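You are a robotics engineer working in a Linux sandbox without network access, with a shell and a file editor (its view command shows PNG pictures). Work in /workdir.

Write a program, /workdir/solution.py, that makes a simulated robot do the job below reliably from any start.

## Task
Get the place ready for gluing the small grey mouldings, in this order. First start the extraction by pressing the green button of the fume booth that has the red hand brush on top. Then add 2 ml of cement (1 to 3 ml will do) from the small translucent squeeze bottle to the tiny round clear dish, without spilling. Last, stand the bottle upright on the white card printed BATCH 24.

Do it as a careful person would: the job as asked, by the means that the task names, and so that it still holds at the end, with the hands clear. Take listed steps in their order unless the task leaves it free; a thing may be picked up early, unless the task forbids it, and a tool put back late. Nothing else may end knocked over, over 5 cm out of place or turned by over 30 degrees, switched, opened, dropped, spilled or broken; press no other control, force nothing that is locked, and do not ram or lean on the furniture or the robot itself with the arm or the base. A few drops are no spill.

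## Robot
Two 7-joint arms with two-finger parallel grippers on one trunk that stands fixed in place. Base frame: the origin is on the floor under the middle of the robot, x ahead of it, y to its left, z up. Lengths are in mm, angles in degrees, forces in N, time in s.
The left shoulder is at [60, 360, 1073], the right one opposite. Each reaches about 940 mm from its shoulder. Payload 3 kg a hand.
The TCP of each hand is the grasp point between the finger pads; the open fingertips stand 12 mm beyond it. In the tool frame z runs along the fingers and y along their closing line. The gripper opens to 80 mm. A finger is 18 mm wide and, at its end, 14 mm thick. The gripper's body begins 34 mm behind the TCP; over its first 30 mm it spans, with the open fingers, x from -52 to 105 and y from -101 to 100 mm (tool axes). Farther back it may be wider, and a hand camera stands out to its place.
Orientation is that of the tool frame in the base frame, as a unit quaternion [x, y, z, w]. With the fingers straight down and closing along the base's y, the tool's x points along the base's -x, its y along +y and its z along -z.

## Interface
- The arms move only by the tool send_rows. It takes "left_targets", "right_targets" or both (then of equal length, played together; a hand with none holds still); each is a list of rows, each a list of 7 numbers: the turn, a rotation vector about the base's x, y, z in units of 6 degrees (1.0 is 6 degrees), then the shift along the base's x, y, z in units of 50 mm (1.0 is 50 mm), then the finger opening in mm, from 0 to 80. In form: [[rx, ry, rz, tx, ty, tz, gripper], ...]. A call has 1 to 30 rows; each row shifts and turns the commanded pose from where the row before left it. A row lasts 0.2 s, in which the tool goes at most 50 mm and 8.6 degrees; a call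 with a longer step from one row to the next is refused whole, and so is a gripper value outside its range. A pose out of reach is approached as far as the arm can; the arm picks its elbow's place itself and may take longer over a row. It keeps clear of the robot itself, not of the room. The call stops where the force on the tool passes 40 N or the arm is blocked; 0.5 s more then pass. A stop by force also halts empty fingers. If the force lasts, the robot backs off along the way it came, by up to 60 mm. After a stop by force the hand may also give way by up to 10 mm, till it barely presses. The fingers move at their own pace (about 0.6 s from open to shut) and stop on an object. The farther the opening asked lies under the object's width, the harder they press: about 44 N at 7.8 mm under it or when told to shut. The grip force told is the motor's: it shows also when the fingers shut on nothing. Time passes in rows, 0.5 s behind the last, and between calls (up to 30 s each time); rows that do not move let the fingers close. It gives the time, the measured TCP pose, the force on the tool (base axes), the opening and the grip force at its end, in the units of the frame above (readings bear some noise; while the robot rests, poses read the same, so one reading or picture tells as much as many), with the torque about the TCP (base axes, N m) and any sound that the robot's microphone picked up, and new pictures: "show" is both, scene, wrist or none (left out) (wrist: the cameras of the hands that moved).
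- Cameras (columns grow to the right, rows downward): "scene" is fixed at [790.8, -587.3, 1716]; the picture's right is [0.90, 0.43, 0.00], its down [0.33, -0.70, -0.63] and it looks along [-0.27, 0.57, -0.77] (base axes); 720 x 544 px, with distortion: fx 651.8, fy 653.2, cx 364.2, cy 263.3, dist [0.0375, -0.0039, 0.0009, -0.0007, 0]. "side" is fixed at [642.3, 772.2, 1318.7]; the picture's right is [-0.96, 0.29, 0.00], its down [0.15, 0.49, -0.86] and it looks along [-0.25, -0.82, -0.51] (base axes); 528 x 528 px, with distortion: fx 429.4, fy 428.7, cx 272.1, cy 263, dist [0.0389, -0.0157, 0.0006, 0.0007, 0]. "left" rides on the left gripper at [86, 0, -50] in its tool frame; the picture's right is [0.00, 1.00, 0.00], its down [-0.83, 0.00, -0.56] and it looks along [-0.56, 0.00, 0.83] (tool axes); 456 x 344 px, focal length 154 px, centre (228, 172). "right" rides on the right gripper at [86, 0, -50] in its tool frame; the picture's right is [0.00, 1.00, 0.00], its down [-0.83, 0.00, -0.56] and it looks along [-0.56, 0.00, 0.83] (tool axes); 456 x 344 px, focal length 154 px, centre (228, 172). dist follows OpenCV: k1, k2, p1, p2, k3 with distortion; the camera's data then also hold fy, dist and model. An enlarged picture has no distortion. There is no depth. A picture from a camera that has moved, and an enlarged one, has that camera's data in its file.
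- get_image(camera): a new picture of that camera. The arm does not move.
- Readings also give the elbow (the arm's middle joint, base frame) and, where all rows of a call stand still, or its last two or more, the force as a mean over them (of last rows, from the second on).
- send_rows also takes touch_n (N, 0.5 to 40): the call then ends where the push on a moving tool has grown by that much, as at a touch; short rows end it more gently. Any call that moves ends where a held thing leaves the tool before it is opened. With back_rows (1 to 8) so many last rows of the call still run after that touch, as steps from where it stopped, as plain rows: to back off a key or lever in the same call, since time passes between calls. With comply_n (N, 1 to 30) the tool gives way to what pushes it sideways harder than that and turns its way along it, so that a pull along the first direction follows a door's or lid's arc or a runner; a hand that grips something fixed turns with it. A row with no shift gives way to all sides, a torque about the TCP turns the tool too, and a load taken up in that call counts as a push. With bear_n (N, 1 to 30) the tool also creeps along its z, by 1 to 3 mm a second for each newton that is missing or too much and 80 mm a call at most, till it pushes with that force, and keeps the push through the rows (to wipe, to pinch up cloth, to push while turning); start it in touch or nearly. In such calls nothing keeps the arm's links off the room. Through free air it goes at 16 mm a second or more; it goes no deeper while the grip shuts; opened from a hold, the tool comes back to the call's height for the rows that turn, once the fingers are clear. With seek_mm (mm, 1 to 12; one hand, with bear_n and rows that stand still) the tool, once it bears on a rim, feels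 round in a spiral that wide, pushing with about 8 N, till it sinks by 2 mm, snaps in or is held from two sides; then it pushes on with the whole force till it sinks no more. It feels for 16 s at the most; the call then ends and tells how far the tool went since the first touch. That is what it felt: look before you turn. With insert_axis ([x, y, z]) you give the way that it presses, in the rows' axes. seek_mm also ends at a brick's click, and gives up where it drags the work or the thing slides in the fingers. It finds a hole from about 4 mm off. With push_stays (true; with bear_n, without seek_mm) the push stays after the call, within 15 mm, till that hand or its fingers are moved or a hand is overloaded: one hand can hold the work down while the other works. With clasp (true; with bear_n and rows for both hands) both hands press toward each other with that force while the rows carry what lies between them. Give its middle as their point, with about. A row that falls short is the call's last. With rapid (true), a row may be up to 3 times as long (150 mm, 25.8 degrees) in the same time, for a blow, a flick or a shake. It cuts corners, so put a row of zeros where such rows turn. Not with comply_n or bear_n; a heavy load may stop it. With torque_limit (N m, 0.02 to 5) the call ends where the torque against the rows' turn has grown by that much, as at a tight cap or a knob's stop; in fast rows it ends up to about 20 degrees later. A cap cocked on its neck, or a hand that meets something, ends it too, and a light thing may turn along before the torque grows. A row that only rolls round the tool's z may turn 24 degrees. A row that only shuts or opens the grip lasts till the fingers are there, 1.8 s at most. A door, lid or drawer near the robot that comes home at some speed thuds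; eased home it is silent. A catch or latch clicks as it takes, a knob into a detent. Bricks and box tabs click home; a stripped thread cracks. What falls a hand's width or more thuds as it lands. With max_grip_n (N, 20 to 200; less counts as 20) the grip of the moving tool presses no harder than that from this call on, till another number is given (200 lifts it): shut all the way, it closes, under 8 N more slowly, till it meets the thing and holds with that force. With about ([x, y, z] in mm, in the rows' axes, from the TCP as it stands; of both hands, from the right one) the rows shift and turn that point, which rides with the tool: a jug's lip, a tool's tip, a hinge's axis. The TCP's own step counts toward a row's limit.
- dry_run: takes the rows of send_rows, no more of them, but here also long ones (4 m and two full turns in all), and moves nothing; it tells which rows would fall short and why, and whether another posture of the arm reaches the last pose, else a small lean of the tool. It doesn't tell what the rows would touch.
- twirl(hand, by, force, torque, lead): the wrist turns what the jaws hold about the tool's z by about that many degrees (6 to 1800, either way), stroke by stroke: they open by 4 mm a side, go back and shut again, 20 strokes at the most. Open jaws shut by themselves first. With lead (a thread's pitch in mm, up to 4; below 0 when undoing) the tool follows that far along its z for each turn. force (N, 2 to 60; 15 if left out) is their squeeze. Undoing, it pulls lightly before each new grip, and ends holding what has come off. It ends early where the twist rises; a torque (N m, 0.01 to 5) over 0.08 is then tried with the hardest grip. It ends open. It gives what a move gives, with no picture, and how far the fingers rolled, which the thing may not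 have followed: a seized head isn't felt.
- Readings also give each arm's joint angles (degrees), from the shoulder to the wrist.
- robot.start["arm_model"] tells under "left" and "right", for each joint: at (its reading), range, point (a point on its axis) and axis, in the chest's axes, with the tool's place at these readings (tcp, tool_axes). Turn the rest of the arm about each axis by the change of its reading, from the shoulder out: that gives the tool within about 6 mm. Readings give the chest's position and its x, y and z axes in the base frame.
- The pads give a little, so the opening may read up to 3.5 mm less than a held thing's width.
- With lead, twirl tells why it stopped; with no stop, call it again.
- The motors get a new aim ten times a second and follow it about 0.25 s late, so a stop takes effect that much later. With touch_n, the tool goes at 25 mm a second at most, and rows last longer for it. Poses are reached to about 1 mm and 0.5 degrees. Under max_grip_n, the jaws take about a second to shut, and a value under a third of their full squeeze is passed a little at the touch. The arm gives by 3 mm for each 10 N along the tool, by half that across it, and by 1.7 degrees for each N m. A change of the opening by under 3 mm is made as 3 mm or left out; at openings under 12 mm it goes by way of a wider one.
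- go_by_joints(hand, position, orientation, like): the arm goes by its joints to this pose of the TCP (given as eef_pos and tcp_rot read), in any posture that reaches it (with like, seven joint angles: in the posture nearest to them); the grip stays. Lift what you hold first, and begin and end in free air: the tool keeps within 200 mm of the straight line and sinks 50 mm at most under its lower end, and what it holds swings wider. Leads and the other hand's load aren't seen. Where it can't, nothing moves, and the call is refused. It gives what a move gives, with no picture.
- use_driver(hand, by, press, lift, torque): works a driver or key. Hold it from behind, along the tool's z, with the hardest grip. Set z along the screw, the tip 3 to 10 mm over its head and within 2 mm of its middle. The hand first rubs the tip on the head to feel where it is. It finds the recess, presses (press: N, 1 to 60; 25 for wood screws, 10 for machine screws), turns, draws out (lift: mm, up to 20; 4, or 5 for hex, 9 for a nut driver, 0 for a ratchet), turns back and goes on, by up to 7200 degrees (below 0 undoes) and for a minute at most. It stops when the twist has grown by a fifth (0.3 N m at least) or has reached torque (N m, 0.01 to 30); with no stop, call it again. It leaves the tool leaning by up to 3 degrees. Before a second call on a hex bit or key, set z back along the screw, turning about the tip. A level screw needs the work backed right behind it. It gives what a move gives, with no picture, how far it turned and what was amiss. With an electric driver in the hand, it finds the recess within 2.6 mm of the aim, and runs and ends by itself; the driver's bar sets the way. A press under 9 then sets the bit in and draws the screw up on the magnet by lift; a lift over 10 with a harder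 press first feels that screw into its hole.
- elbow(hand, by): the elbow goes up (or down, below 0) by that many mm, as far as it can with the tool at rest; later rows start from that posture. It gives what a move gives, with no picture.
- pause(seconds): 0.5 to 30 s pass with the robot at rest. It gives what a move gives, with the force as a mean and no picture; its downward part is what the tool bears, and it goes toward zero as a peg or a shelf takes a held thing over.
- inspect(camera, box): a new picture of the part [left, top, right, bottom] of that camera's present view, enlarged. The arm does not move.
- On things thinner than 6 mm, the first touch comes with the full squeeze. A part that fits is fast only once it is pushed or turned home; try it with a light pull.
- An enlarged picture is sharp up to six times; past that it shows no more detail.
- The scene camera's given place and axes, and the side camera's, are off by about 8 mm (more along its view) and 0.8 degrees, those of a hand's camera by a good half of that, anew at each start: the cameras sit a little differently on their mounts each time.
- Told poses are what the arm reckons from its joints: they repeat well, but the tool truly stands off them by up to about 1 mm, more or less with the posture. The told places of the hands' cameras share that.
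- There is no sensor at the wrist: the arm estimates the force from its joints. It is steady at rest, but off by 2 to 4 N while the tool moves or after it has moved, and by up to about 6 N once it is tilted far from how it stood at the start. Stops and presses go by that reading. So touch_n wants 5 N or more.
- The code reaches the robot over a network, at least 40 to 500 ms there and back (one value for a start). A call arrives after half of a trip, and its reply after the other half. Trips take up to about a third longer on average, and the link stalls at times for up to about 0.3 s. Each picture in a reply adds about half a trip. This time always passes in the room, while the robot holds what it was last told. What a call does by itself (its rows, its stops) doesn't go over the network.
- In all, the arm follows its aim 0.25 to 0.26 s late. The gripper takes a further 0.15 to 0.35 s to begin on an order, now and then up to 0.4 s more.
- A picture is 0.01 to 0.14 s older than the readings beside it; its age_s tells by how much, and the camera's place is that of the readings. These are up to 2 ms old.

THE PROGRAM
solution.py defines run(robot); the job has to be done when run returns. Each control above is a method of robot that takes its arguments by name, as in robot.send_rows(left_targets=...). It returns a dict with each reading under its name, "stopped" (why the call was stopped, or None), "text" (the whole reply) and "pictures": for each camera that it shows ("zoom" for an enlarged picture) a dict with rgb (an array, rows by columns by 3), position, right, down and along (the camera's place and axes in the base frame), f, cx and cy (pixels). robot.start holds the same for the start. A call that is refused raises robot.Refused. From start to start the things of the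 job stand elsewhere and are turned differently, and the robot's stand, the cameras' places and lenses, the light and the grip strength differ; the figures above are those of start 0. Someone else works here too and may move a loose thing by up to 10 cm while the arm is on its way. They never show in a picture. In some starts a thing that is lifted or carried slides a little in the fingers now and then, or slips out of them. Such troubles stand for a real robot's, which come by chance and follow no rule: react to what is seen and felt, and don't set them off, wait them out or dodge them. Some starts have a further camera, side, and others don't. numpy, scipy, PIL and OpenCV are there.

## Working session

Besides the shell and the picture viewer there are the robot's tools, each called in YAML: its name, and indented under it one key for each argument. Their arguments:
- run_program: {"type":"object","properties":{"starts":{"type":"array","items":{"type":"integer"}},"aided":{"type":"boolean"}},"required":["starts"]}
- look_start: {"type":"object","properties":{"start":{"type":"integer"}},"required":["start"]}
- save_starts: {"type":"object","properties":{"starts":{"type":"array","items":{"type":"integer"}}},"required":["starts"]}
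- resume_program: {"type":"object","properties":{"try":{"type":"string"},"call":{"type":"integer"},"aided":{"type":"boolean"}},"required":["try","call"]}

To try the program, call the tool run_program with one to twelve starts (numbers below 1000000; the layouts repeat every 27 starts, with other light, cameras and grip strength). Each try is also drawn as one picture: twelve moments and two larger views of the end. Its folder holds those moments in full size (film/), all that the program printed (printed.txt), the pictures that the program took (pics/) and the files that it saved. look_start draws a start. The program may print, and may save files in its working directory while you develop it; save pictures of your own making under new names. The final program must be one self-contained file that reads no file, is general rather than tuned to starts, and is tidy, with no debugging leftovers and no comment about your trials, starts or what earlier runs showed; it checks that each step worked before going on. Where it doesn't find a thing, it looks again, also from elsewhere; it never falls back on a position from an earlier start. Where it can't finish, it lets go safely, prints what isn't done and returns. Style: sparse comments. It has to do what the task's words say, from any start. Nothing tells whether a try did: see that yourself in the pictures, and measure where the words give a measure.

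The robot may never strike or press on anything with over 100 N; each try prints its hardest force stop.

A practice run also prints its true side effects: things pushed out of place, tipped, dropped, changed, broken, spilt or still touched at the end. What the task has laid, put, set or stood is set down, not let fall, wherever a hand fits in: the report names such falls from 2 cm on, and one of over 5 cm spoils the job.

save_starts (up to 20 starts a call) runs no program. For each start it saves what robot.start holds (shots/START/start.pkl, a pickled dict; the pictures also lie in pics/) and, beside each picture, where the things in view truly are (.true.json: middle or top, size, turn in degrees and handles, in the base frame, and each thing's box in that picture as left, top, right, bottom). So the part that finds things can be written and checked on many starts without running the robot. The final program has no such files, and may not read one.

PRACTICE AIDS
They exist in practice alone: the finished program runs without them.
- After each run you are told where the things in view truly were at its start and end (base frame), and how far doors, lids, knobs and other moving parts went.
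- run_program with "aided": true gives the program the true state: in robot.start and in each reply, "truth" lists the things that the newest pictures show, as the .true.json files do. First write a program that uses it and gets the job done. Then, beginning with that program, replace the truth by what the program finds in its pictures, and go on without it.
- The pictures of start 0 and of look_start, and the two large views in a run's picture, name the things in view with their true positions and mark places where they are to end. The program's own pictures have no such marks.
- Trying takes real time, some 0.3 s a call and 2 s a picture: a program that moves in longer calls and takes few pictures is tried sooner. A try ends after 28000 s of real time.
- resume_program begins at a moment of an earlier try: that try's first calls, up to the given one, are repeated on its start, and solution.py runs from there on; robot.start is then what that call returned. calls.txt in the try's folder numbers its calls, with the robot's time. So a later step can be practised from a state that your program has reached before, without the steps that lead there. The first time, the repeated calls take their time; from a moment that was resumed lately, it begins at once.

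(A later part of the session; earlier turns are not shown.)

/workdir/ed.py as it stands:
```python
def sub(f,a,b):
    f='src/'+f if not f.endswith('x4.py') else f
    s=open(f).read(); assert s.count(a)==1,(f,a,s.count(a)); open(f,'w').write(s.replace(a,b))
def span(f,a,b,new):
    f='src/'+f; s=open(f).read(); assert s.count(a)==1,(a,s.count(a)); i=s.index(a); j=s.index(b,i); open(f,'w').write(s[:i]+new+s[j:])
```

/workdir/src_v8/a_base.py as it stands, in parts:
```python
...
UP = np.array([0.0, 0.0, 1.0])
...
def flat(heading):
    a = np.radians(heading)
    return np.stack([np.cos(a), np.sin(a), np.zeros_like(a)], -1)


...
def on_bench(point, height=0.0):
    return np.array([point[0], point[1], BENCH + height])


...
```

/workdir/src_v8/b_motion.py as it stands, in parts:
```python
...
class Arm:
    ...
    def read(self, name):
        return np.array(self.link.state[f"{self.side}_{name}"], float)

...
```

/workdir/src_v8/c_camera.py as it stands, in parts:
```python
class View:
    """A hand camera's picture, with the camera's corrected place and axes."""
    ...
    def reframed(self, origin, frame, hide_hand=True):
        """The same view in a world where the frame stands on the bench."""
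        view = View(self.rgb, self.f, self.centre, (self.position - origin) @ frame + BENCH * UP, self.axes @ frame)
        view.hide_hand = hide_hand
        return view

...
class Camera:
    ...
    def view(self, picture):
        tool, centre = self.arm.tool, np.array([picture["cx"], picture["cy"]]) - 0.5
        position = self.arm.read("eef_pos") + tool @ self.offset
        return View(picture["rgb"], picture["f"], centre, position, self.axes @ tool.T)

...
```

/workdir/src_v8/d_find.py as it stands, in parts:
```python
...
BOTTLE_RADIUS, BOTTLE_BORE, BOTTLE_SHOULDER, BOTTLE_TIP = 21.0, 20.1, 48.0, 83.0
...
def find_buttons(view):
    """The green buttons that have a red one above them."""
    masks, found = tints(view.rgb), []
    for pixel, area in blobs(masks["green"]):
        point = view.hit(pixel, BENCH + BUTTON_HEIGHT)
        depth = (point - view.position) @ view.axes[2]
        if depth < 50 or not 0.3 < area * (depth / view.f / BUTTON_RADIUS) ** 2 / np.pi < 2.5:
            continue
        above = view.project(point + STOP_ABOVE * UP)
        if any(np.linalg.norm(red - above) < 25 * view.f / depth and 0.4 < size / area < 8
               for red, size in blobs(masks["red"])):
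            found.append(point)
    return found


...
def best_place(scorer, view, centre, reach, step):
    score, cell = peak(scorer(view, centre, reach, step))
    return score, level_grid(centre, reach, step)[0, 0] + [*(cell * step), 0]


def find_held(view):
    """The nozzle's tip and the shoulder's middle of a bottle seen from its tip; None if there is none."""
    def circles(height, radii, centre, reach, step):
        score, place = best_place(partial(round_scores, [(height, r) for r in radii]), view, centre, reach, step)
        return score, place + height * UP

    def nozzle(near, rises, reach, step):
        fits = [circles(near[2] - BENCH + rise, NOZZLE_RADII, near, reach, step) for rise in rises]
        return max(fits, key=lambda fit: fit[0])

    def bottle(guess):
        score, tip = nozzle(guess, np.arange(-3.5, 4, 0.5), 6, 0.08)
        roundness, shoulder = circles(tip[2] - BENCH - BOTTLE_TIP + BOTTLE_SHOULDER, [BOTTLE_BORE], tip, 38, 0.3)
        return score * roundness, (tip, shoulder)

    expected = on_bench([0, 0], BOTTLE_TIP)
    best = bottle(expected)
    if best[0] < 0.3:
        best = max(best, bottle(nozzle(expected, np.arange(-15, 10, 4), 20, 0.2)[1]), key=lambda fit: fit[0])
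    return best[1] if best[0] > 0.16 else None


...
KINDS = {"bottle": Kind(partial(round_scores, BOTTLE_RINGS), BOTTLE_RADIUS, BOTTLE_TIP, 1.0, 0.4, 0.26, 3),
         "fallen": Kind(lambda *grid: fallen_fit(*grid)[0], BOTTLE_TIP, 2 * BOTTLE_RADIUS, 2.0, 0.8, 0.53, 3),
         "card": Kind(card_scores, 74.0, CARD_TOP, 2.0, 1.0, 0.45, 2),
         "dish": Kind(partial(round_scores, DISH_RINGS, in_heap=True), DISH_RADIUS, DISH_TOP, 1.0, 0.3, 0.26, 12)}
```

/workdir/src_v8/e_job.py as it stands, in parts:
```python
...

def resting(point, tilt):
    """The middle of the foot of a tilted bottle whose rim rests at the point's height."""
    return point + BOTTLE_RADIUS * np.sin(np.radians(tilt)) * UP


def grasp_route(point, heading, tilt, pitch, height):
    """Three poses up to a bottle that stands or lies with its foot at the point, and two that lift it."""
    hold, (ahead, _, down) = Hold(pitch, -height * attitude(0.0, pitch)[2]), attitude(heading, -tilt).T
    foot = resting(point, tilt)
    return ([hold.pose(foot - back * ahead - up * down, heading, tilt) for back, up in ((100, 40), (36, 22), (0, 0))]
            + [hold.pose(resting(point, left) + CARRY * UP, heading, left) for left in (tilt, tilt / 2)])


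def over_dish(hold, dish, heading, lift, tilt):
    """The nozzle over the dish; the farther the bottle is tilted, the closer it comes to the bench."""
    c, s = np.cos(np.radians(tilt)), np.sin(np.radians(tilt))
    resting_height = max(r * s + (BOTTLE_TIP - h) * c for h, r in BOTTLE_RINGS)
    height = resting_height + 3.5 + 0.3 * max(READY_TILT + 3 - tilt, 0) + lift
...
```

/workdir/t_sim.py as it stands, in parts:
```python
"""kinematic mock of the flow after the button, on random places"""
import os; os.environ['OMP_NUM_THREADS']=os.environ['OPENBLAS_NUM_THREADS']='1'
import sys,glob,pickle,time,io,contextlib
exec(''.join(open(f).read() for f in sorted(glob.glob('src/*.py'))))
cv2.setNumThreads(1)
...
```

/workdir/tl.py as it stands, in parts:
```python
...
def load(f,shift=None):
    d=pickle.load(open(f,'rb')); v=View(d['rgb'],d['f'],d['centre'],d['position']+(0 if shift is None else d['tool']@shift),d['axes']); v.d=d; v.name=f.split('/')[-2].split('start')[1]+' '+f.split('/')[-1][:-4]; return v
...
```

```bash
cd /workdir && cat > p.py <<'EOF'
from ed import *
sub('d_find.py','''def find_held(view):''','''def resting(point, tilt):
    """The middle of the foot of a tilted bottle whose rim rests at the point's height."""
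    return point + BOTTLE_RADIUS * np.sin(np.radians(tilt)) * UP


def leaning_fit(view, near):
    """How well a bottle fits that leans on something near a point, and the place under its middle."""
    fits = []
    for tilt in (5, 10, 15):
        for heading in np.linspace(0, 360, tilt + 1, endpoint=False):
            foot, frame = resting(near, tilt), Rotation.from_rotvec(tilt * flat(heading), degrees=True).as_matrix()
            score, place = best_place(KINDS["bottle"].scorer, view.reframed(foot, frame), np.zeros(2), 46, 0.4)
            fits.append((score, on_bench(foot + frame @ [*place[:2], BOTTLE_TIP / 2])))
    return max(fits, key=lambda fit: fit[0])


def find_held(view):''')
span('e_job.py','def resting(','def grasp_route','')
EOF
python p.py; cat > t_bt.py <<'EOF'
import os; os.environ['OMP_NUM_THREADS']='1'
import glob,pickle,re,time
s=''.join(open(f).read() for f in sorted(glob.glob('src/*.py'))).replace("BOTTLE_TIP / 2])))","BOTTLE_TIP / 2]),tilt,heading))")
exec(s); cv2.setNumThreads(1)
fs=sorted(glob.glob('runs/06[1-9]*/*bottle.pkl')+glob.glob('runs/07*/*bottle.pkl'))
def one(f):
    d=pickle.load(open(f,'rb')); v=View(d['rgb'],d['f'],d['centre'],d['position'],d['axes'])
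    if not 0.165<d['score']<0.265: return
    t=time.time(); sc,p,tilt,h=leaning_fit(v,d['place'])
    return f"{f[5:8]}{f[14:-11]} {d['score']:.2f}>{sc:.2f}"+(f" t{tilt} h{h:.0f} {p[:2].round()}" if sc>.27 else '')+(f' {time.time()-t:.0f}s' if f.endswith('31_bottle.pkl') else '')
from multiprocessing import Pool
print(*filter(None,Pool(2).map(one,fs,4)),sep='; ')
EOF
time python t_bt.py 2>&1 | grep -v Warn | cut -c1-2500
```

```text
061156/15 0.20>0.22; 061161/19 0.19>0.22; 061161/20 0.19>0.23; 062155/23 0.17>0.18; 062155/31 0.21>0.24 3s; 062155/32 0.18>0.21; 062155/40 0.19>0.22; 062155/42 0.19>0.23; 062164/17 0.20>0.25; 062169/18 0.18>0.20; 063162/30 0.19>0.26; 063162/31 0.19>0.22 3s; 063162/32 0.24>0.30 t10 h131 [553. 121.]; 063162/33 0.20>0.27 t10 h196 [540. 154.]; 063162/37 0.19>0.27; 063167/39 0.17>0.23; 063169/17 0.18>0.21; 063169/18 0.17>0.21; 063169/19 0.17>0.17; 069331/44 0.24>0.29 t5 h0 [524. -18.]; 069331/47 0.25>0.41 t5 h0 [523. -18.]; 069331/48 0.25>0.31 t5 h0 [524. -18.]; 069331/52 0.25>0.31 t5 h0 [524. -19.]; 069331/54 0.26>0.32 t5 h0 [524. -18.]; 069331/56 0.26>0.31 t10 h33 [522. -18.]; 071414/07 0.25>0.23; 071415/35 0.20>0.20; 072421/07 0.26>0.20; 072422/07 0.26>0.20; 073435/31 0.24>0.42 t10 h327 [703. 342.] 3s; 073435/32 0.20>0.24; 073435/33 0.21>0.24; 073435/36 0.25>0.44 t10 h327 [702. 342.]; 073435/42 0.24>0.44 t10 h327 [702. 342.]; 073435/43 0.21>0.25; 073435/44 0.18>0.25
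real	0m55.125s
user	1m30.523s
sys	0m18.230s
```

```bash
cd /workdir && ls && wc -l src/*.py && cat src/a_base.py src/b_motion.py
```

```text
build.py
dev.py
e.py
e1.py
e10.py
e11.py
e12.py
e13.py
e2.py
e3.py
e4.py
e5.py
e6.py
e7.py
e8.py
e9.py
ed.py
fh.dat
kin.py
lev1.py
lib0.py
mk.py
mont.py
mp.py
orth.py
ov.py
p.py
pics
r1.py
r2.py
r2base.py
r3.py
runs
shots
solution.py
src
src_v1
src_v2
src_v3
src_v4
src_v5
src_v6
src_v7
src_v8
start0
t_bot.py
t_bt.py
t_but.py
t_cal.py
t_card.py
t_cr.py
t_d2.py
t_dg.py
t_dish.py
t_dish3.py
t_dl.py
t_dl2.py
t_ds.py
t_dw.py
t_dw2.py
t_ex.py
t_fb.py
t_fd.py
t_fd2.py
t_fd3.py
t_fd4.py
t_fd5.py
t_feas.py
t_fh.py
t_fh2.py
t_fill.py
t_fill2.py
t_geo.py
t_h2.py
t_h3.py
t_hold.py
t_hold2.py
t_hp.py
t_ih.py
t_lay.py
t_lean.py
t_lev.py
t_lev2.py
t_lev3.py
t_lev4.py
t_lev5.py
t_lev6.py
t_low.py
t_lv10.py
t_lv11.py
t_lv12.py
t_lv13.py
t_lv7.py
t_lv8.py
t_lv9.py
t_ly.py
t_mv.py
t_nw.py
t_nw2.py
t_nw3.py
t_nw4.py
t_nw5.py
t_pad.py
t_pitch.py
t_plane.py
t_prof.py
t_pud.py
t_pz.py
t_rect.py
t_rh.py
t_rh2.py
t_scan.py
t_sd.py
t_sd2.py
t_side.py
t_side2.py
t_sim.py
t_sim2.py
t_sim3.py
t_sim4.py
t_sing.py
t_tab.py
t_v.py
t_x1.py
t_x2.py
tab.py
tl.py
view
x1.py
x2.py
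x3.py
x4.py
x5.py
   77 src/a_base.py
  265 src/b_motion.py
  158 src/c_camera.py
  237 src/d_find.py
  620 src/e_job.py
 1357 total
"""Start the booth's extraction, dose cement into the dish, stand the bottle on the card."""
from collections import namedtuple
from contextlib import suppress
from functools import partial

import cv2
import numpy as np
from scipy import ndimage, signal
from scipy.spatial.transform import Rotation

# Lengths in mm, angles in degrees. A pose is (x, y, z, heading, pitch): the heading points to the
# hand camera's side, and the pitch swings the fingers from straight down toward the heading.
BENCH = 750.0
UP = np.array([0.0, 0.0, 1.0])
GOOD_MARGIN, LEAST_MARGIN = 20.0, 4.0
OPEN, SHUT = 80.0, 0.0


class Failure(Exception):
    pass


class NoWay(Failure):
    pass


class Stopped(Failure):
    pass


class Slipped(Failure):
    pass


class Slid(Failure):
    pass


def flat(heading):
    a = np.radians(heading)
    return np.stack([np.cos(a), np.sin(a), np.zeros_like(a)], -1)


def bearing(vector):
    return np.degrees(np.arctan2(vector[1], vector[0]))


def wrap(angle, period=360.0):
    return (angle + period / 2) % period - period / 2


def on_bench(point, height=0.0):
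    return np.array([point[0], point[1], BENCH + height])


def attitude(heading, pitch):
    ahead = flat(heading)
    c, s = np.cos(np.radians(pitch))[..., None], np.sin(np.radians(pitch))[..., None]
    return np.stack([c * ahead + s * UP, np.cross(ahead, UP), s * ahead - c * UP], -1)


def pose(point, heading, pitch):
    return np.array([*point, heading, pitch], float)


def gap(a, b):
    return float(np.hypot(a[0] - b[0], a[1] - b[1]))


def apart(poses, other):
    """How far poses lie from another one, with a degree counted as 2 mm."""
    off = poses - other
    return np.hypot(np.linalg.norm(off[..., :3], axis=-1), 2 * np.linalg.norm(wrap(off[..., 3:]), axis=-1))


def straight(start, goal):
    return [[(start + goal) / 2]]


class Chain:
    """Kinematics of one arm, for many postures at once."""

    def __init__(self, start, side):
        model = start["arm_model"][side]
        chest, axes = np.array(start["chest position"]), np.array(start["chest axes"])
        self.zero = np.array(model["at"])
        self.limits = np.array(model["range"])
        self.points = np.array(model["point"]) @ axes + chest
        self.axes = np.array(model["axis"]) @ axes
        self.tcp = np.array(model["tcp"]) @ axes + chest
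        self.tool = Rotation.from_matrix((np.array(model["tool_axes"]) @ axes).T).as_matrix()

    def forward(self, joints):
        turn, shift = np.tile(np.eye(3), (len(joints), 1, 1)), 0.0
        points, axes = [], []
        for point, axis, angle in zip(self.points, self.axes, np.radians(joints - self.zero).T):
            points.append(turn @ point + shift)
            axes.append(turn @ axis)
            turn = turn @ Rotation.from_rotvec(np.outer(angle, axis)).as_matrix()
            shift = points[-1] - turn @ point
        return turn @ self.tcp + shift, turn @ self.tool, np.stack(points, 1), np.stack(axes, 1)

    def track(self, joints, poses):
        """Least-motion step to the poses; gives the joints, their places and the miss in mm."""
        wanted = attitude(poses[:, 3], poses[:, 4])
        for _ in range(3):
            tcp, tool, points, axes = self.forward(joints)
            twist = Rotation.from_matrix(wanted @ tool.transpose(0, 2, 1)).as_rotvec()
            miss = np.hstack([(poses[:, :3] - tcp) / 300, twist])
            jac = np.concatenate([np.cross(axes, tcp[:, None] - points) / 300, axes], 2)
            push = np.linalg.solve(jac.transpose(0, 2, 1) @ jac + 1e-4 * np.eye(6), miss[..., None])
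            joints = joints + np.degrees(jac @ push)[..., 0]
        return joints, points, 300 * np.linalg.norm(miss, axis=1)


class Obstacles:
    """What stands about, as footprints with a top and a bottom height over the bench."""
    CELL, CORNER, SHAPE = 3.0, np.array([-300.0, -1200.0]), (530, 800)

    def __init__(self):
        self.layers = {}
        self.cells = np.moveaxis(np.indices(self.SHAPE), 0, -1) * self.CELL + self.CORNER

    def put(self, name, mask, top, bottom=-BENCH):
        self.layers.pop(name, None)
        if mask.any():
            self.layers[name] = (ndimage.distance_transform_edt(~mask) * self.CELL, top, bottom)

    def erase(self, name, mask):
        if name in self.layers:
            distance, *heights = self.layers[name]
            self.put(name, (distance == 0) & ~mask, *heights)

    def disc(self, centre, radius):
        return np.linalg.norm(self.cells - centre[:2], axis=-1) <= radius

    def index(self, points):
        index = np.rint((points[..., :2] - self.CORNER) / self.CELL).astype(int)
        return tuple(np.moveaxis(np.clip(index, 0, np.array(self.SHAPE) - 1), -1, 0))

    def distance(self, points, names):
        return np.min([self.layers[name][0][self.index(points)] for name in names if name in self.layers], 0)

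    def clearance(self, points, radii, skip=()):
        """Least gap to anything; heights are known better than outlines, so they count threefold."""
        i, j = self.index(points)
        height = points[..., 2] - BENCH
        free = 3 * (height - radii)
        for name, (distance, top, bottom) in self.layers.items():
            if name not in skip:
                over = np.maximum(height - top, bottom - height)
                apart = np.hypot(distance[i, j], np.maximum(over, 0))
                free = np.minimum(free, np.maximum(apart - radii, 3 * (over - radii)))
        return free.min(-1)


# Outline of the hand without its fingers in tool axes, as balls (x, y, z, radius).
HAND = np.array(
    [(x, y, z, 0) for x in (-32, 32) for y in range(-100, 101, 25) for z in (-36, -70, -100)]
    + [(x, y, z, 0) for x, z in ((-52, -43), (-52, -75), (101, -53), (112, -72), (78, -42))
       for y in (-24, -8, 8, 24)]
    + [(-72, y, -110, 0) for y in (-60, -30, 0, 30, 60)]
    + [(0, 0, z, 56) for z in (-140, -180, -215, -245)], float)


class Link:
    """The robot, with its latest readings."""

    def __init__(self, robot):
        self.robot, self.state = robot, dict(robot.start)

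    def call(self, control, **arguments):
        try:
            reply = getattr(self.robot, control)(**arguments)
        except self.robot.Refused as refusal:
            raise Failure(f"the robot refused a call ({refusal})") from None
        self.state.update(reply)
        return reply


class Arm:
    def __init__(self, link, side, obstacles):
        self.link, self.side, self.obstacles = link, side, obstacles
        self.chain = Chain(link.robot.start, side)
        self.shoulder = self.chain.points[0]
        self.opening, self.hold, self.stops = OPEN, None, []
        self.camera = Camera(self)

    def read(self, name):
        return np.array(self.link.state[f"{self.side}_{name}"], float)

    @property
    def tool(self):
        return Rotation.from_quat(self.read("tcp_rot")).as_matrix()

    @property
    def pose(self):
        x, y, z = self.tool.T
        return pose(self.read("eef_pos"), bearing([-y[1], y[0]]), np.degrees(np.arctan2(x[2], -z[2])))

    def outline(self, opening):
        fingers = [(x, side * (opening / 2 + y), z, 0)
                   for x in (-10, 10) for side in (-1, 1) for y in (-6, 16) for z in (12, -15)]
        return np.vstack([HAND, fingers, *([self.hold.balls()] if self.hold else [])])

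    def clearance(self, balls, poses, skip):
        points = poses[:, None, :3] + balls[:, :3] @ attitude(poses[:, 3], poses[:, 4]).transpose(0, 2, 1)
        return self.obstacles.clearance(points, balls[:, 3], skip)

    def margin(self, balls, poses, joints, points, skip):
        """Degrees to a joint's limit, or mm to an obstacle or to full stretch; little is left at an earlier stop."""
        along, (low, high) = np.linspace(0, 1, 5)[:, None], self.chain.limits.T
        forearm = points[:, None, 4] * (1 - along) + points[:, None, 3] * along
        slack = np.linalg.norm(points[:, [3, 4, 4]] - points[:, [1, 3, 1]], axis=-1) @ [1, 1, -1]
        return np.min([np.minimum(joints - low, high - joints).min(1), 2 * slack, self.clearance(balls, poses, skip),
                       self.obstacles.clearance(forearm, 72.0, skip),
                       *(LEAST_MARGIN + 1 + apart(poses, stop) / 6 for stop in self.stops)], 0)

    def rate(self, balls, routes, skip, skip_from):
        """The worst margin on each route; from a tight spot, the first bit of the way may be as tight."""
        here, joints = self.pose, self.read("joint angles")[None]
        relief = max(LEAST_MARGIN + 2 - self.margin(balls, here[None], joints, self.chain.forward(joints)[2], ())[0], 0)
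        at, joints = np.tile(here, (len(routes), 1)), np.tile(joints, (len(routes), 1))
        worst = np.full(len(routes), GOOD_MARGIN)
        for leg, goal in enumerate(routes.transpose(1, 0, 2)):
            steps = int(np.max(np.abs(goal - at) / [15, 15, 15, 6, 6])) + 1
            for share in np.arange(1, steps + 1) / steps:
                live = worst > 0
                if not live.any():
                    return worst
                now = (at + share * (goal - at))[live]
                moved, points, miss = self.chain.track(joints[live], now)
                margin = self.margin(balls, now, moved, points, skip if leg >= skip_from else ())
                margin += relief * np.maximum(1 - apart(now, here) / 60, 0)
                worst[live] = np.min([worst[live], margin, 30 - 10 * miss, 40 - np.abs(moved - joints[live]).max(1)], 0)
                joints[live] = moved
            at = goal
        return worst

    def choose(self, plans, bonus=0.0, leads=None, skip=(), opening=OPEN):
        """The best of the plans (lists of poses) as (its index, the way there, its poses)."""
        here, balls, routes, indices = self.pose, self.outline(opening), [], []
        for index, plan in enumerate(np.array(plans, float)):
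            if self.clearance(balls, plan, skip).min() <= LEAST_MARGIN:
                continue
            for turns in (-720, -360, 0, 360, 720):
                turned = plan + [0, 0, 0, turns, 0]
                if abs(turned[0, 3] - here[3]) <= 270:
                    for lead in (leads or self.free_leads)(here, turned[0]):
                        routes.append([*lead, *turned])
                        indices.append(index)
        if not routes:
            raise NoWay("there is no room for the hand")
        routes, count = np.array(routes), len(lead)
        margins = self.rate(balls, routes, skip, count + 1)
        steps = np.abs(np.diff(routes, axis=1, prepend=np.tile(here, (len(routes), 1, 1))))
        effort = (steps / [150, 150, 150, 60, 60]).sum((1, 2))
        merit = margins - 0.6 * effort + np.broadcast_to(bonus, len(plans))[indices]
        best = np.argmax(np.where(margins > LEAST_MARGIN, merit, -np.inf))
        if margins[best] <= LEAST_MARGIN:
            raise NoWay("no safe way for the arm was found")
        return indices[best], routes[best, :count + 1], routes[best, count + 1:]

    def free_leads(self, start, goal):
        """Ways through free air: straight, over the top, drawn in a little, or by way of an easy posture."""
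        def raised(p, height=200, pitched=1.0, inward=0.0):
            shift = inward * flat(bearing(self.shoulder - p[:3]))
            return pose([p[0], p[1], max(p[2], BENCH + height)] + shift, p[3], pitched * p[4])
        middle = (start + goal) / 2
        easy = pose(on_bench(self.shoulder, 330) + 420 * flat(bearing(middle[:3] - self.shoulder)), middle[3], 0)
        return [[start, start, goal],
                [raised(start), raised(middle), raised(goal)],
                [raised(start), raised(middle, 280, 0), raised(goal)],
                [raised(start, 200, 0.8, 80), raised(middle, 280, 0, 80), raised(goal)],
                [raised(start), easy, raised(goal)]]

    def reach(self, poses, **options):
        """Go to the best one of the poses."""
        for _ in range(3):
            with suppress(Stopped):
                return self.go(self.choose([[p] for p in poses], **options)[1])
        raise NoWay("the arm was stopped on every way")

    def send(self, rows, shut_from=None, **options):
        rows = np.c_[rows, np.full(len(rows), self.opening)]
        if shut_from is not None:
            rows[shut_from:, 6] = self.opening = SHUT
        reply = self.link.call("send_rows", **{f"{self.side}_targets": rows.tolist()}, **options)
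        if "left the tool" in (reply["stopped"] or ""):
            raise Slipped("the bottle slipped out of the fingers")
        if reply["stopped"] and "touch_n" not in options:
            raise Stopped(f"the arm was stopped ({reply['stopped']})")
        return reply

    def follow(self, path, **options):
        """Pass through the poses, one a row."""
        tools = np.concatenate([self.tool[None], attitude(path[:, 3], path[:, 4])])
        turns = Rotation.from_matrix(tools[1:] @ tools[:-1].transpose(0, 2, 1)).as_rotvec(degrees=True)
        shifts = np.diff(path[:, :3], axis=0, prepend=self.read("eef_pos")[None])
        rows, parts = np.hstack([turns / 6, shifts / 50]), int(np.linalg.norm(turns[0]) / 8) + 1
        reply = self.send(np.vstack([rows[:1] / parts] * parts + [rows[1:]]), **options)
        twist = np.degrees(Rotation.from_matrix(self.tool @ tools[-1].T).magnitude())
        if not reply["stopped"] and (np.linalg.norm(self.read("eef_pos") - path[-1, :3]) > 7 or twist > 3):
            raise Stopped("the arm fell short of its aim")
        return reply

    def path(self, route, step, turn):
        """Poses from here along the route, so many mm and degrees apart at most."""
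        at, path = self.pose, []
        route = np.array(route, float)
        route[:, 3] -= 360 * round((route[0, 3] - at[3]) / 360)
        for goal in route:
            count = int(np.ceil(max(np.linalg.norm((goal - at)[:3]) / step, np.hypot(*(goal - at)[3:]) / turn) - 0.01))
            path += [at + (goal - at) * k / count for k in range(1, count + 1)]
            at = goal
        return np.array(path or [at])

    def go(self, route, step=40.0, turn=7.0, **options):
        start, path = self.pose, self.path(route, step, turn)
        try:
            for part in np.array_split(path, -(-len(path) // 27)):
                reply = self.follow(part, **options)
                if reply["stopped"]:
                    break
        except Stopped:
            self.back_off(np.vstack([start, path]))
            raise
        return reply

    def back_off(self, path):
        """Note where the arm was stopped, and go back a little along the path."""
        self.stops.append(self.pose)
        distances = apart(path, self.pose)
        last = max(np.argmin(distances), 1)
        first = max(np.flatnonzero(distances[:last] > 40), default=0)
        with suppress(Stopped):
            self.follow(self.path(path[first:last][::-1], 25, 6)[:27])

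    def fingers(self, opening, rows=4, **options):
        self.opening = opening
        self.send(np.zeros((rows, 6)), **options)
        return float(self.read("grip_force"))
```

```bash
cd /workdir && cat src/c_camera.py src/d_find.py
```

```text
class View:
    """A hand camera's picture, with the camera's corrected place and axes."""

    def __init__(self, rgb, f, centre, position, axes):
        self.rgb, self.f, self.centre, self.position, self.axes = rgb, f, centre, position, axes
        self.hide_hand = True

    def reframed(self, origin, frame, hide_hand=True):
        """The same view in a world where the frame stands on the bench."""
        view = View(self.rgb, self.f, self.centre, (self.position - origin) @ frame + BENCH * UP, self.axes @ frame)
        view.hide_hand = hide_hand
        return view

    def project(self, points):
        local = (points - self.position) @ self.axes.T
        return self.centre + self.f * local[..., :2] / np.maximum(local[..., 2:], 1e-3)

    def ray(self, pixels):
        local = (np.asarray(pixels, float) - self.centre) / self.f
        ray = local @ self.axes[:2] + self.axes[2]
        return ray / np.linalg.norm(ray, axis=-1, keepdims=True)

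    def hit(self, pixels, z):
        ray = self.ray(pixels)
        return self.position + ray * (z - self.position[2]) / ray[..., 2:]

    def sample(self, points):
        """The colours at a grid of points, and which of them are in view and clear of the hand."""
        pixels = self.project(points).astype(np.float32)
        inside = np.all((pixels > 0) & (pixels < np.array(self.rgb.shape[1::-1]) - 1), -1)
        spacings = np.linalg.norm(np.diff(pixels, axis=1), axis=-1)[inside[:, 1:]]
        blur = np.clip(0.45 * np.median(spacings), 0.3, 6) if spacings.size else 1.0
        smooth = cv2.GaussianBlur(self.rgb.astype(np.float32), None, blur)
        colours = cv2.remap(smooth, pixels[..., 0], pixels[..., 1], cv2.INTER_LINEAR, borderMode=cv2.BORDER_REPLICATE)
        across, down = np.moveaxis((pixels - self.centre) / self.f, -1, 0)
        hand = (down > 0.25) & ((np.abs(across) > 0.28) | (down > 0.85))
        return colours, inside & ~(hand & self.hide_hand)


def slopes(colours):
    """The colours' relative change along the grid's two axes, as one complex number a channel."""
    image = np.log(colours + 10)
    first, second = (ndimage.gaussian_filter(image, (1, 1, 0), order) for order in ((1, 0, 0), (0, 1, 0)))
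    return first + 1j * second


def polygon(corners, span):
    """A filled polygon on a grid that reaches so many cells from its middle."""
    blank = np.zeros((2 * span + 1, 2 * span + 1), np.uint8)
    return cv2.fillPoly(blank, [np.int32(16 * (corners + span))], 255, cv2.LINE_AA, 4).T[..., None]


def peak(scores):
    """The highest score and its place in the grid, between the cells."""
    cell = np.unravel_index(np.argmax(scores), scores.shape)
    place = np.array(cell, float)
    for axis, line in enumerate((scores[:, cell[1]], scores[cell[0]])):
        if 0 < cell[axis] < len(line) - 1:
            before, top, after = line[cell[axis] - 1:cell[axis] + 2]
            place[axis] += 0.5 * (before - after) / min(before - 2 * top + after, -1e-9)
    return scores[cell], place


# An open finger's pad as the camera sees it: mm across and down from the TCP, square to the sight.
PAD = np.array([(39.6, -12.8), (50.5, -12.9), (54.7, 0.7), (45.9, 8.6), (38.2, 8.6), (36.9, 3.1),
                (37.8, 1.4), (36.0, -0.8), (35.7, -4.6), (36.7, -8.5), (38.7, -9.8), (38.4, -11.2)])


def mount_shift(view, tcp, tool):
    """How far the camera sits off its told place, in tool axes, by the open pads; None if unsure."""
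    step, told = 0.25, view.position
    plane = np.array([tool[:, 1], np.cross(tcp - told, tool[:, 1]) / np.linalg.norm(tcp - told)])
    middle = PAD.mean(0)
    outline = slopes(300.0 - polygon((PAD - middle) / step, 60))[..., 0]
    outline /= np.abs(outline).sum()
    offsets = (np.moveaxis(np.indices((241, 241)), 0, -1) - 120) * step
    for _ in range(4):
        seen, scores = [], []
        for side in ([-1, 1], [1, 1]):
            edges = slopes(view.sample(tcp + (middle + offsets) * side @ plane)[0]).mean(-1)
            edges /= np.abs(edges) + 0.02
            score, cell = peak(signal.correlate(edges, outline, "same", "fft").real)
            seen.append((middle + (cell - 120) * step) * side)
            scores.append(score)
        scale = (seen[1][0] - seen[0][0]) / (2 * middle[0])
        view.position = tcp + middle[1] * plane[1] - (tcp + np.mean(seen, 0) @ plane - view.position) / scale
    shift = (view.position - told) @ tool
    sure = min(scores) > 0.3 and abs(seen[0][1] - seen[1][1]) < 2.5 and np.linalg.norm(shift) < 25
    return shift if sure else None


class Camera:
    def __init__(self, arm):
        self.arm = arm
        self.whole = arm.link.robot.start["pictures"][arm.side]
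        self.offset = (self.whole["position"] - arm.read("eef_pos")) @ arm.tool
        self.axes = np.array([self.whole[k] for k in ("right", "down", "along")]) @ arm.tool

    def view(self, picture):
        tool, centre = self.arm.tool, np.array([picture["cx"], picture["cy"]]) - 0.5
        position = self.arm.read("eef_pos") + tool @ self.offset
        return View(picture["rgb"], picture["f"], centre, position, self.axes @ tool.T)

    def calibrate(self):
        """Correct the camera's place on the hand, if the open pads stand out from what is behind them."""
        tcp, tool = self.arm.read("eef_pos"), self.arm.tool
        shift = mount_shift(self.look([tcp - 75 * tool[:, 1], tcp + 75 * tool[:, 1]]), tcp, tool)
        if shift is not None:
            self.offset = self.offset + shift
        return shift is not None

    def enlarge(self, box):
        box = [int(round(v)) for v in box]
        return self.view(self.arm.link.call("inspect", camera=self.arm.side, box=box)["pictures"]["zoom"])

    def look(self, points=None):
        """A picture: the whole view, or the part round the points, enlarged."""
        side = self.arm.side
        if points is None:
            return self.view(self.arm.link.call("get_image", camera=side)["pictures"][side])
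        size = np.array(self.whole["rgb"].shape[1::-1])
        pixels = np.clip(self.view(self.whole).project(np.asarray(points)), 0, size)
        low, high = pixels.min(0), pixels.max(0)
        half = size / 2 * np.clip(np.max((high - low) / size), 1 / 6, 1)
        middle = np.clip((low + high) / 2, half, size - half)
        return self.enlarge([*(middle - half), *(middle + half)])

    def panorama(self):
        """The view ahead of the fingers, put together from four threefold enlargements."""
        whole = self.view(self.whole)
        width, height = np.array(whole.rgb.shape[1::-1]) / 3
        size = int(6 * width - 24), int(6 * height - 24)
        f, centre = 3 * whole.f, 3 * (whole.centre - [width / 2 + 4, 1])
        canvas = np.zeros((*size[::-1], 3), np.float32)
        for top in (0, height - 4):
            for left in (width / 2 + 2, 3 * width / 2 - 2):
                tile = self.enlarge([left, top, left + width, top + height])
                warp = np.c_[np.eye(2) * f / tile.f, centre - tile.centre * f / tile.f]
                part = cv2.warpAffine(tile.rgb + np.float32(1), warp, size, flags=cv2.INTER_CUBIC)
                filled = ndimage.binary_erosion(part.any(2), iterations=4, border_value=1)
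                shared = filled & canvas.any(2)
                gain = np.median(canvas[shared] / np.maximum(part[shared], 1), 0) if shared.any() else 1.0
                canvas[filled] = part[filled] * gain
        canvas *= 150 / np.median(canvas)
        return View(np.clip(canvas, 0, 255).astype(np.uint8), f, centre, whole.position, whole.axes)

    def stance(self, target, distance, heading, pitch, lean=17.0):
        """The pose that has the target that far from the camera, so many degrees off the tool's z."""
        sight = attitude(heading, pitch - lean)[:, 2]
        return pose(target - distance * sight - attitude(heading, pitch) @ self.offset, heading, pitch)


def around(centre, reach, low=0.0, high=0.0):
    """Points that bound an upright cylinder on the bench."""
    ring = on_bench(centre) + reach * flat(np.arange(0.0, 360.0, 30.0))
    return np.vstack([ring + low * UP, ring + high * UP])


# The booth, measured from its green button's face: ahead into the booth, to the left, over the bench.
BOOTH_FRONT, BOOTH_TOP, BOOTH_LINTEL = 8.0, 315.0, 240.0
BOOTH_SPAN, BOOTH_MOUTH = (-52.0, 665.0), (62.0, 636.0)
BENCH_MIDDLE = (-300.0, 450.0)
STATIONS = (((-390, 540), (-220, 370)), ((-250, 620), (-400, 330)), ((-170, 500), (-420, 720), (-300, 200)))
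BUTTON_HEIGHT, BUTTON_RADIUS, BUTTON_DEPTH, STOP_ABOVE = 148.0, 14.0, 7.0, 87.0

# Round things as (height, radius) circles.
BOTTLE_RADIUS, BOTTLE_BORE, BOTTLE_SHOULDER, BOTTLE_TIP = 21.0, 20.1, 48.0, 83.0
BOTTLE_RINGS = ((1.5, BOTTLE_RADIUS), (BOTTLE_SHOULDER, BOTTLE_RADIUS), (68.5, 9.8), (BOTTLE_TIP, 2.75))
BOTTLE_PROFILE = np.array([(0, 18), (3, 21), (48, 21), (55, 18), (61.5, 9.8), (68.5, 9.8), (68.5, 4), (83, 2.75)])
NOZZLE_RADII = (1.6, 2.6)
DISH_RADIUS, DISH_BORE, DISH_TOP = 17.0, 15.2, 7.0
DISH_RINGS = ((DISH_TOP, DISH_RADIUS), (4.0, DISH_BORE))
CARD_SIZE, CARD_TOP = np.array([127.0, 76.0]), 2.0


def tints(colours):
    """Masks of the strongly red, green, blue and yellow parts."""
    hue, strength, value = np.moveaxis(cv2.cvtColor(colours.astype(np.float32), cv2.COLOR_RGB2HSV), -1, 0)
    ranges = {"red": (0, 20, 0.5), "green": (150, 26, 0.45), "blue": (218, 20, 0.55), "yellow": (54, 14, 0.55)}
    return {name: (np.abs(wrap(hue - middle)) < width) & (strength > least) & (value > 30)
            for name, (middle, width, least) in ranges.items()}


def blobs(mask):
    _, _, stats, centres = cv2.connectedComponentsWithStats(mask.astype(np.uint8))
    return list(zip(centres[1:], stats[1:, cv2.CC_STAT_AREA]))


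def hulls(mask, least):
    """The convex hulls of the mask's parts that have at least so many cells."""
    filled = np.zeros(mask.shape, np.uint8)
    for outline in cv2.findContours(mask.astype(np.uint8), cv2.RETR_EXTERNAL, cv2.CHAIN_APPROX_NONE)[0]:
        if cv2.contourArea(outline) >= least:
            cv2.fillConvexPoly(filled, cv2.convexHull(outline), 1)
    return filled > 0


def find_buttons(view):
    """The green buttons that have a red one above them."""
    masks, found = tints(view.rgb), []
    for pixel, area in blobs(masks["green"]):
        point = view.hit(pixel, BENCH + BUTTON_HEIGHT)
        depth = (point - view.position) @ view.axes[2]
        if depth < 50 or not 0.3 < area * (depth / view.f / BUTTON_RADIUS) ** 2 / np.pi < 2.5:
            continue
        above = view.project(point + STOP_ABOVE * UP)
        if any(np.linalg.norm(red - above) < 25 * view.f / depth and 0.4 < size / area < 8
               for red, size in blobs(masks["red"])):
            found.append(point)
    return found


def room_heading(views, near):
    """Of the four ways in which the furniture's level edges run, the one nearest a heading."""
    headings, votes = near + np.arange(-45, 45, 0.1), 0.0
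    for view in views:
        masks = tints(view.rgb)
        loose = ndimage.binary_dilation(masks["blue"] | masks["yellow"], iterations=int(view.f / 30))
        lines = cv2.createLineSegmentDetector().detect(cv2.cvtColor(view.rgb, cv2.COLOR_RGB2GRAY))[0].reshape(-1, 2, 2)
        ends = view.ray(lines[~ndimage.map_coordinates(loose, lines.mean(1).T[::-1], order=0)])
        normals = np.cross(ends[:, 0], ends[:, 1])
        lengths = np.linalg.norm(normals[:, :2], axis=1)
        off = wrap(headings[:, None] - bearing(normals.T), 90)
        votes = votes + np.exp(-0.5 * off ** 2) @ (lengths * (lengths > 0.05))
    return headings[np.argmax(votes)]


def level_grid(centre, reach, step, height=0.0):
    count = int(reach / step)
    offsets = (np.moveaxis(np.indices((2 * count + 1, 2 * count + 1)), 0, -1) - count) * step
    return on_bench(centre, height) + np.pad(offsets, ((0, 0), (0, 0), (0, 1)))


def mouldings(colours, seen, step):
    """Where the mouldings, which are greener than the bench, hide what is behind them."""
    green = np.log(colours[..., 1] + 10) - np.log(colours[..., 0] + 10)
    light = colours.mean(-1)
    bench = np.median(green[seen & (light >= np.median(light[seen]))])
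    mask = ndimage.gaussian_filter(green - bench, 0.5 / step) > 0.15
    return ndimage.binary_dilation(mask, iterations=max(1, round(1 / step)))


def ring_scores(view, points, radius, in_heap):
    """For each point of a level grid, how well edges follow a circle round it (1 at best)."""
    step = np.linalg.norm(points[0, 1] - points[0, 0])
    colours, seen = view.sample(points)
    if not seen.any():
        return np.zeros(seen.shape)
    bare = ~mouldings(colours, seen, step) if in_heap else np.ones_like(seen)
    edges = (slopes(colours) ** 2).sum(-1)
    size = np.abs(edges) + 1e-12
    weight = seen * bare * size / (size + 6 * np.percentile(size[seen], 30))
    span = int(radius / step) + 4
    x, y = np.indices((2 * span + 1, 2 * span + 1)) - span
    band = np.exp(-0.5 * ((np.hypot(x, y) - radius / step) / 0.8) ** 2)
    band /= band.sum()
    radial = np.exp(-2j * np.arctan2(y, x))
    scores = np.mean([signal.fftconvolve(weight * (edges / size) ** n, band * radial ** n, "same").real
                      for n in range(1, 7 if in_heap else 4)], 0)
    return scores / np.maximum(1 - signal.fftconvolve(1.0 - bare, band, "same"), 0.45)


def round_scores(rings, view, centre, reach, step, in_heap=False):
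    return np.mean([ring_scores(view, level_grid(centre, reach, step, height), radius, in_heap)
                    for height, radius in rings], 0)


def outline_scores(edges, corners, step, period):
    """For each cell, how well edges face into an outline round it: (best score, its turn)."""
    span = int(np.linalg.norm(corners, axis=1).max() / step) + 5
    best, turns = np.full(edges.shape, -1.0), np.zeros(edges.shape)
    for turn in np.arange(0.0, period, 2.5):
        turned = corners @ np.array([flat(turn), flat(turn + 90)])[:, :2]
        outline = slopes(polygon(turned / step, span) + 1e3)[..., 0]
        scores = signal.correlate(edges, outline / np.abs(outline).sum(), "same", "fft").real
        turns[scores > best] = turn
        best = np.maximum(best, scores)
    return best, turns


def card_scores(view, centre, reach, step):
    """How well a bright rectangle of the card's size, with dark print on it, lies round each point."""
    colours, seen = view.sample(level_grid(centre, reach, step, CARD_TOP))
    edges = slopes(colours).mean(-1)
    corners = CARD_SIZE / 2 * np.array([(1, 1), (-1, 1), (-1, -1), (1, -1)])
    scores, _ = outline_scores(seen * edges / (np.abs(edges) + 0.02), corners, step, 180)
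    grey = colours.mean(-1)
    ink = grey < 0.75 * ndimage.grey_closing(grey, int(9 / step) + 1)
    return scores * (ndimage.uniform_filter(1.0 * ink, int(CARD_SIZE[1] / step)) > 0.005)


def fallen_fit(view, centre, reach, step):
    """How well a lying bottle's bluish outline fits with its foot at each point, and its heading there."""
    colours, seen = view.sample(level_grid(centre, reach, step, BOTTLE_RADIUS))
    edges = slopes(colours) @ [-1.0, 0.0, 1.0]
    corners = np.vstack([BOTTLE_PROFILE, BOTTLE_PROFILE[::-1] * [1, -1]])
    return outline_scores(seen * edges / (np.abs(edges) + 0.006), corners, step, 360)


def best_place(scorer, view, centre, reach, step):
    score, cell = peak(scorer(view, centre, reach, step))
    return score, level_grid(centre, reach, step)[0, 0] + [*(cell * step), 0]


def resting(point, tilt):
    """The middle of the foot of a tilted bottle whose rim rests at the point's height."""
    return point + BOTTLE_RADIUS * np.sin(np.radians(tilt)) * UP


def leaning_fit(view, near):
    """How well a bottle fits that leans on something near a point, and the place under its middle."""
    fits = []
    for tilt in (5, 10, 15):
        for heading in np.linspace(0, 360, tilt + 1, endpoint=False):
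            foot, frame = resting(near, tilt), Rotation.from_rotvec(tilt * flat(heading), degrees=True).as_matrix()
            score, place = best_place(KINDS["bottle"].scorer, view.reframed(foot, frame), np.zeros(2), 46, 0.4)
            fits.append((score, on_bench(foot + frame @ [*place[:2], BOTTLE_TIP / 2])))
    return max(fits, key=lambda fit: fit[0])


def find_held(view):
    """The nozzle's tip and the shoulder's middle of a bottle seen from its tip; None if there is none."""
    def circles(height, radii, centre, reach, step):
        score, place = best_place(partial(round_scores, [(height, r) for r in radii]), view, centre, reach, step)
        return score, place + height * UP

    def nozzle(near, rises, reach, step):
        fits = [circles(near[2] - BENCH + rise, NOZZLE_RADII, near, reach, step) for rise in rises]
        return max(fits, key=lambda fit: fit[0])

    def bottle(guess):
        score, tip = nozzle(guess, np.arange(-3.5, 4, 0.5), 6, 0.08)
        roundness, shoulder = circles(tip[2] - BENCH - BOTTLE_TIP + BOTTLE_SHOULDER, [BOTTLE_BORE], tip, 38, 0.3)
        return score * roundness, (tip, shoulder)

    expected = on_bench([0, 0], BOTTLE_TIP)
    best = bottle(expected)
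    if best[0] < 0.3:
        best = max(best, bottle(nozzle(expected, np.arange(-15, 10, 4), 20, 0.2)[1]), key=lambda fit: fit[0])
    return best[1] if best[0] > 0.16 else None


def wall_steps(view, centre, radius, heading, heights):
    """How steeply the red rises with the height on a round wall, about a heading."""
    wall = centre + radius * flat(heading + np.arange(-55, 55, 1.5))
    red = np.log(view.sample(wall + heights[:, None, None] * UP)[0] + 10) @ [1.0, -0.35, -0.35]
    return np.median(ndimage.gaussian_filter(red, (5, 2), (1, 0)), 1)


def fill_level(view, bottle):
    """The cement's height in the bottle, from its surface's near and far edge; None if it isn't clear."""
    _, bottle = best_place(partial(round_scores, [(BOTTLE_TIP, r) for r in NOZZLE_RADII]), view, bottle, 6, 0.08)
    heights, away = np.arange(8.0, 38.0, 0.1), bearing(bottle - view.position)
    edges = np.array([wall_steps(view, bottle, BOTTLE_BORE, away, heights),
                      -wall_steps(view, bottle, BOTTLE_BORE, away + 180, heights)])
    both = ndimage.gaussian_filter1d(np.maximum(edges, 0), 6).prod(0)
    edges *= np.abs(heights - heights[np.argmax(both)]) < 1.4
    return heights[edges.argmax(1)].mean() if edges.max(1).min() > 0.0008 else None


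def rim_centre(view, dish):
    return best_place(partial(round_scores, [(DISH_TOP, DISH_RADIUS)]), view, dish, DISH_RADIUS + 5, 0.15)[1]


def dish_level(view, dish):
    """The bluish cement's height on the dish's far wall; None if it isn't clear."""
    grid = level_grid(dish, 24, 0.5, 5.0)
    colours, seen = view.sample(grid)
    bare, radii = ~mouldings(colours, seen, 0.5), np.linalg.norm((grid - dish)[..., :2], axis=-1)
    blue = np.log(colours[..., 2] + 10) - np.log(colours[..., 0] + 10)
    inside, outside = (blue[bare & (np.abs(radii - DISH_RADIUS - off) < 2)] for off in (-4.5, 4.5))
    tint = np.median(inside) - np.median(outside) if inside.size and outside.size else 0.0
    heights = np.arange(2.0, 10.0, 0.1)
    steps = wall_steps(view, dish, DISH_BORE, bearing(dish - view.position), heights)
    clear = tint > 0.08 and steps.max() > 0.003 and bare[radii < DISH_RADIUS].mean() > 0.93
    return heights[np.argmax(steps)] if clear else None


def clutter(view, points):
    """Where small dark things lie on the bench, among a level grid of points."""
    colours, seen = view.sample(points)
    red = colours[..., 0].astype(np.uint8)
    dark = (red < 0.76 * cv2.medianBlur(red, 61)) | tints(colours)["red"]
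    return ndimage.binary_opening(dark & seen, np.ones((2, 2)))


# How to score a thing; its radius and height; the grid's step from afar and from near; the least
# score from near; how many places are worth a look.
Kind = namedtuple("Kind", "scorer radius top coarse fine least guesses")
KINDS = {"bottle": Kind(partial(round_scores, BOTTLE_RINGS), BOTTLE_RADIUS, BOTTLE_TIP, 1.0, 0.4, 0.26, 3),
         "fallen": Kind(lambda *grid: fallen_fit(*grid)[0], BOTTLE_TIP, 2 * BOTTLE_RADIUS, 2.0, 0.8, 0.53, 3),
         "card": Kind(card_scores, 74.0, CARD_TOP, 2.0, 1.0, 0.45, 2),
         "dish": Kind(partial(round_scores, DISH_RINGS, in_heap=True), DISH_RADIUS, DISH_TOP, 1.0, 0.3, 0.26, 12)}
```

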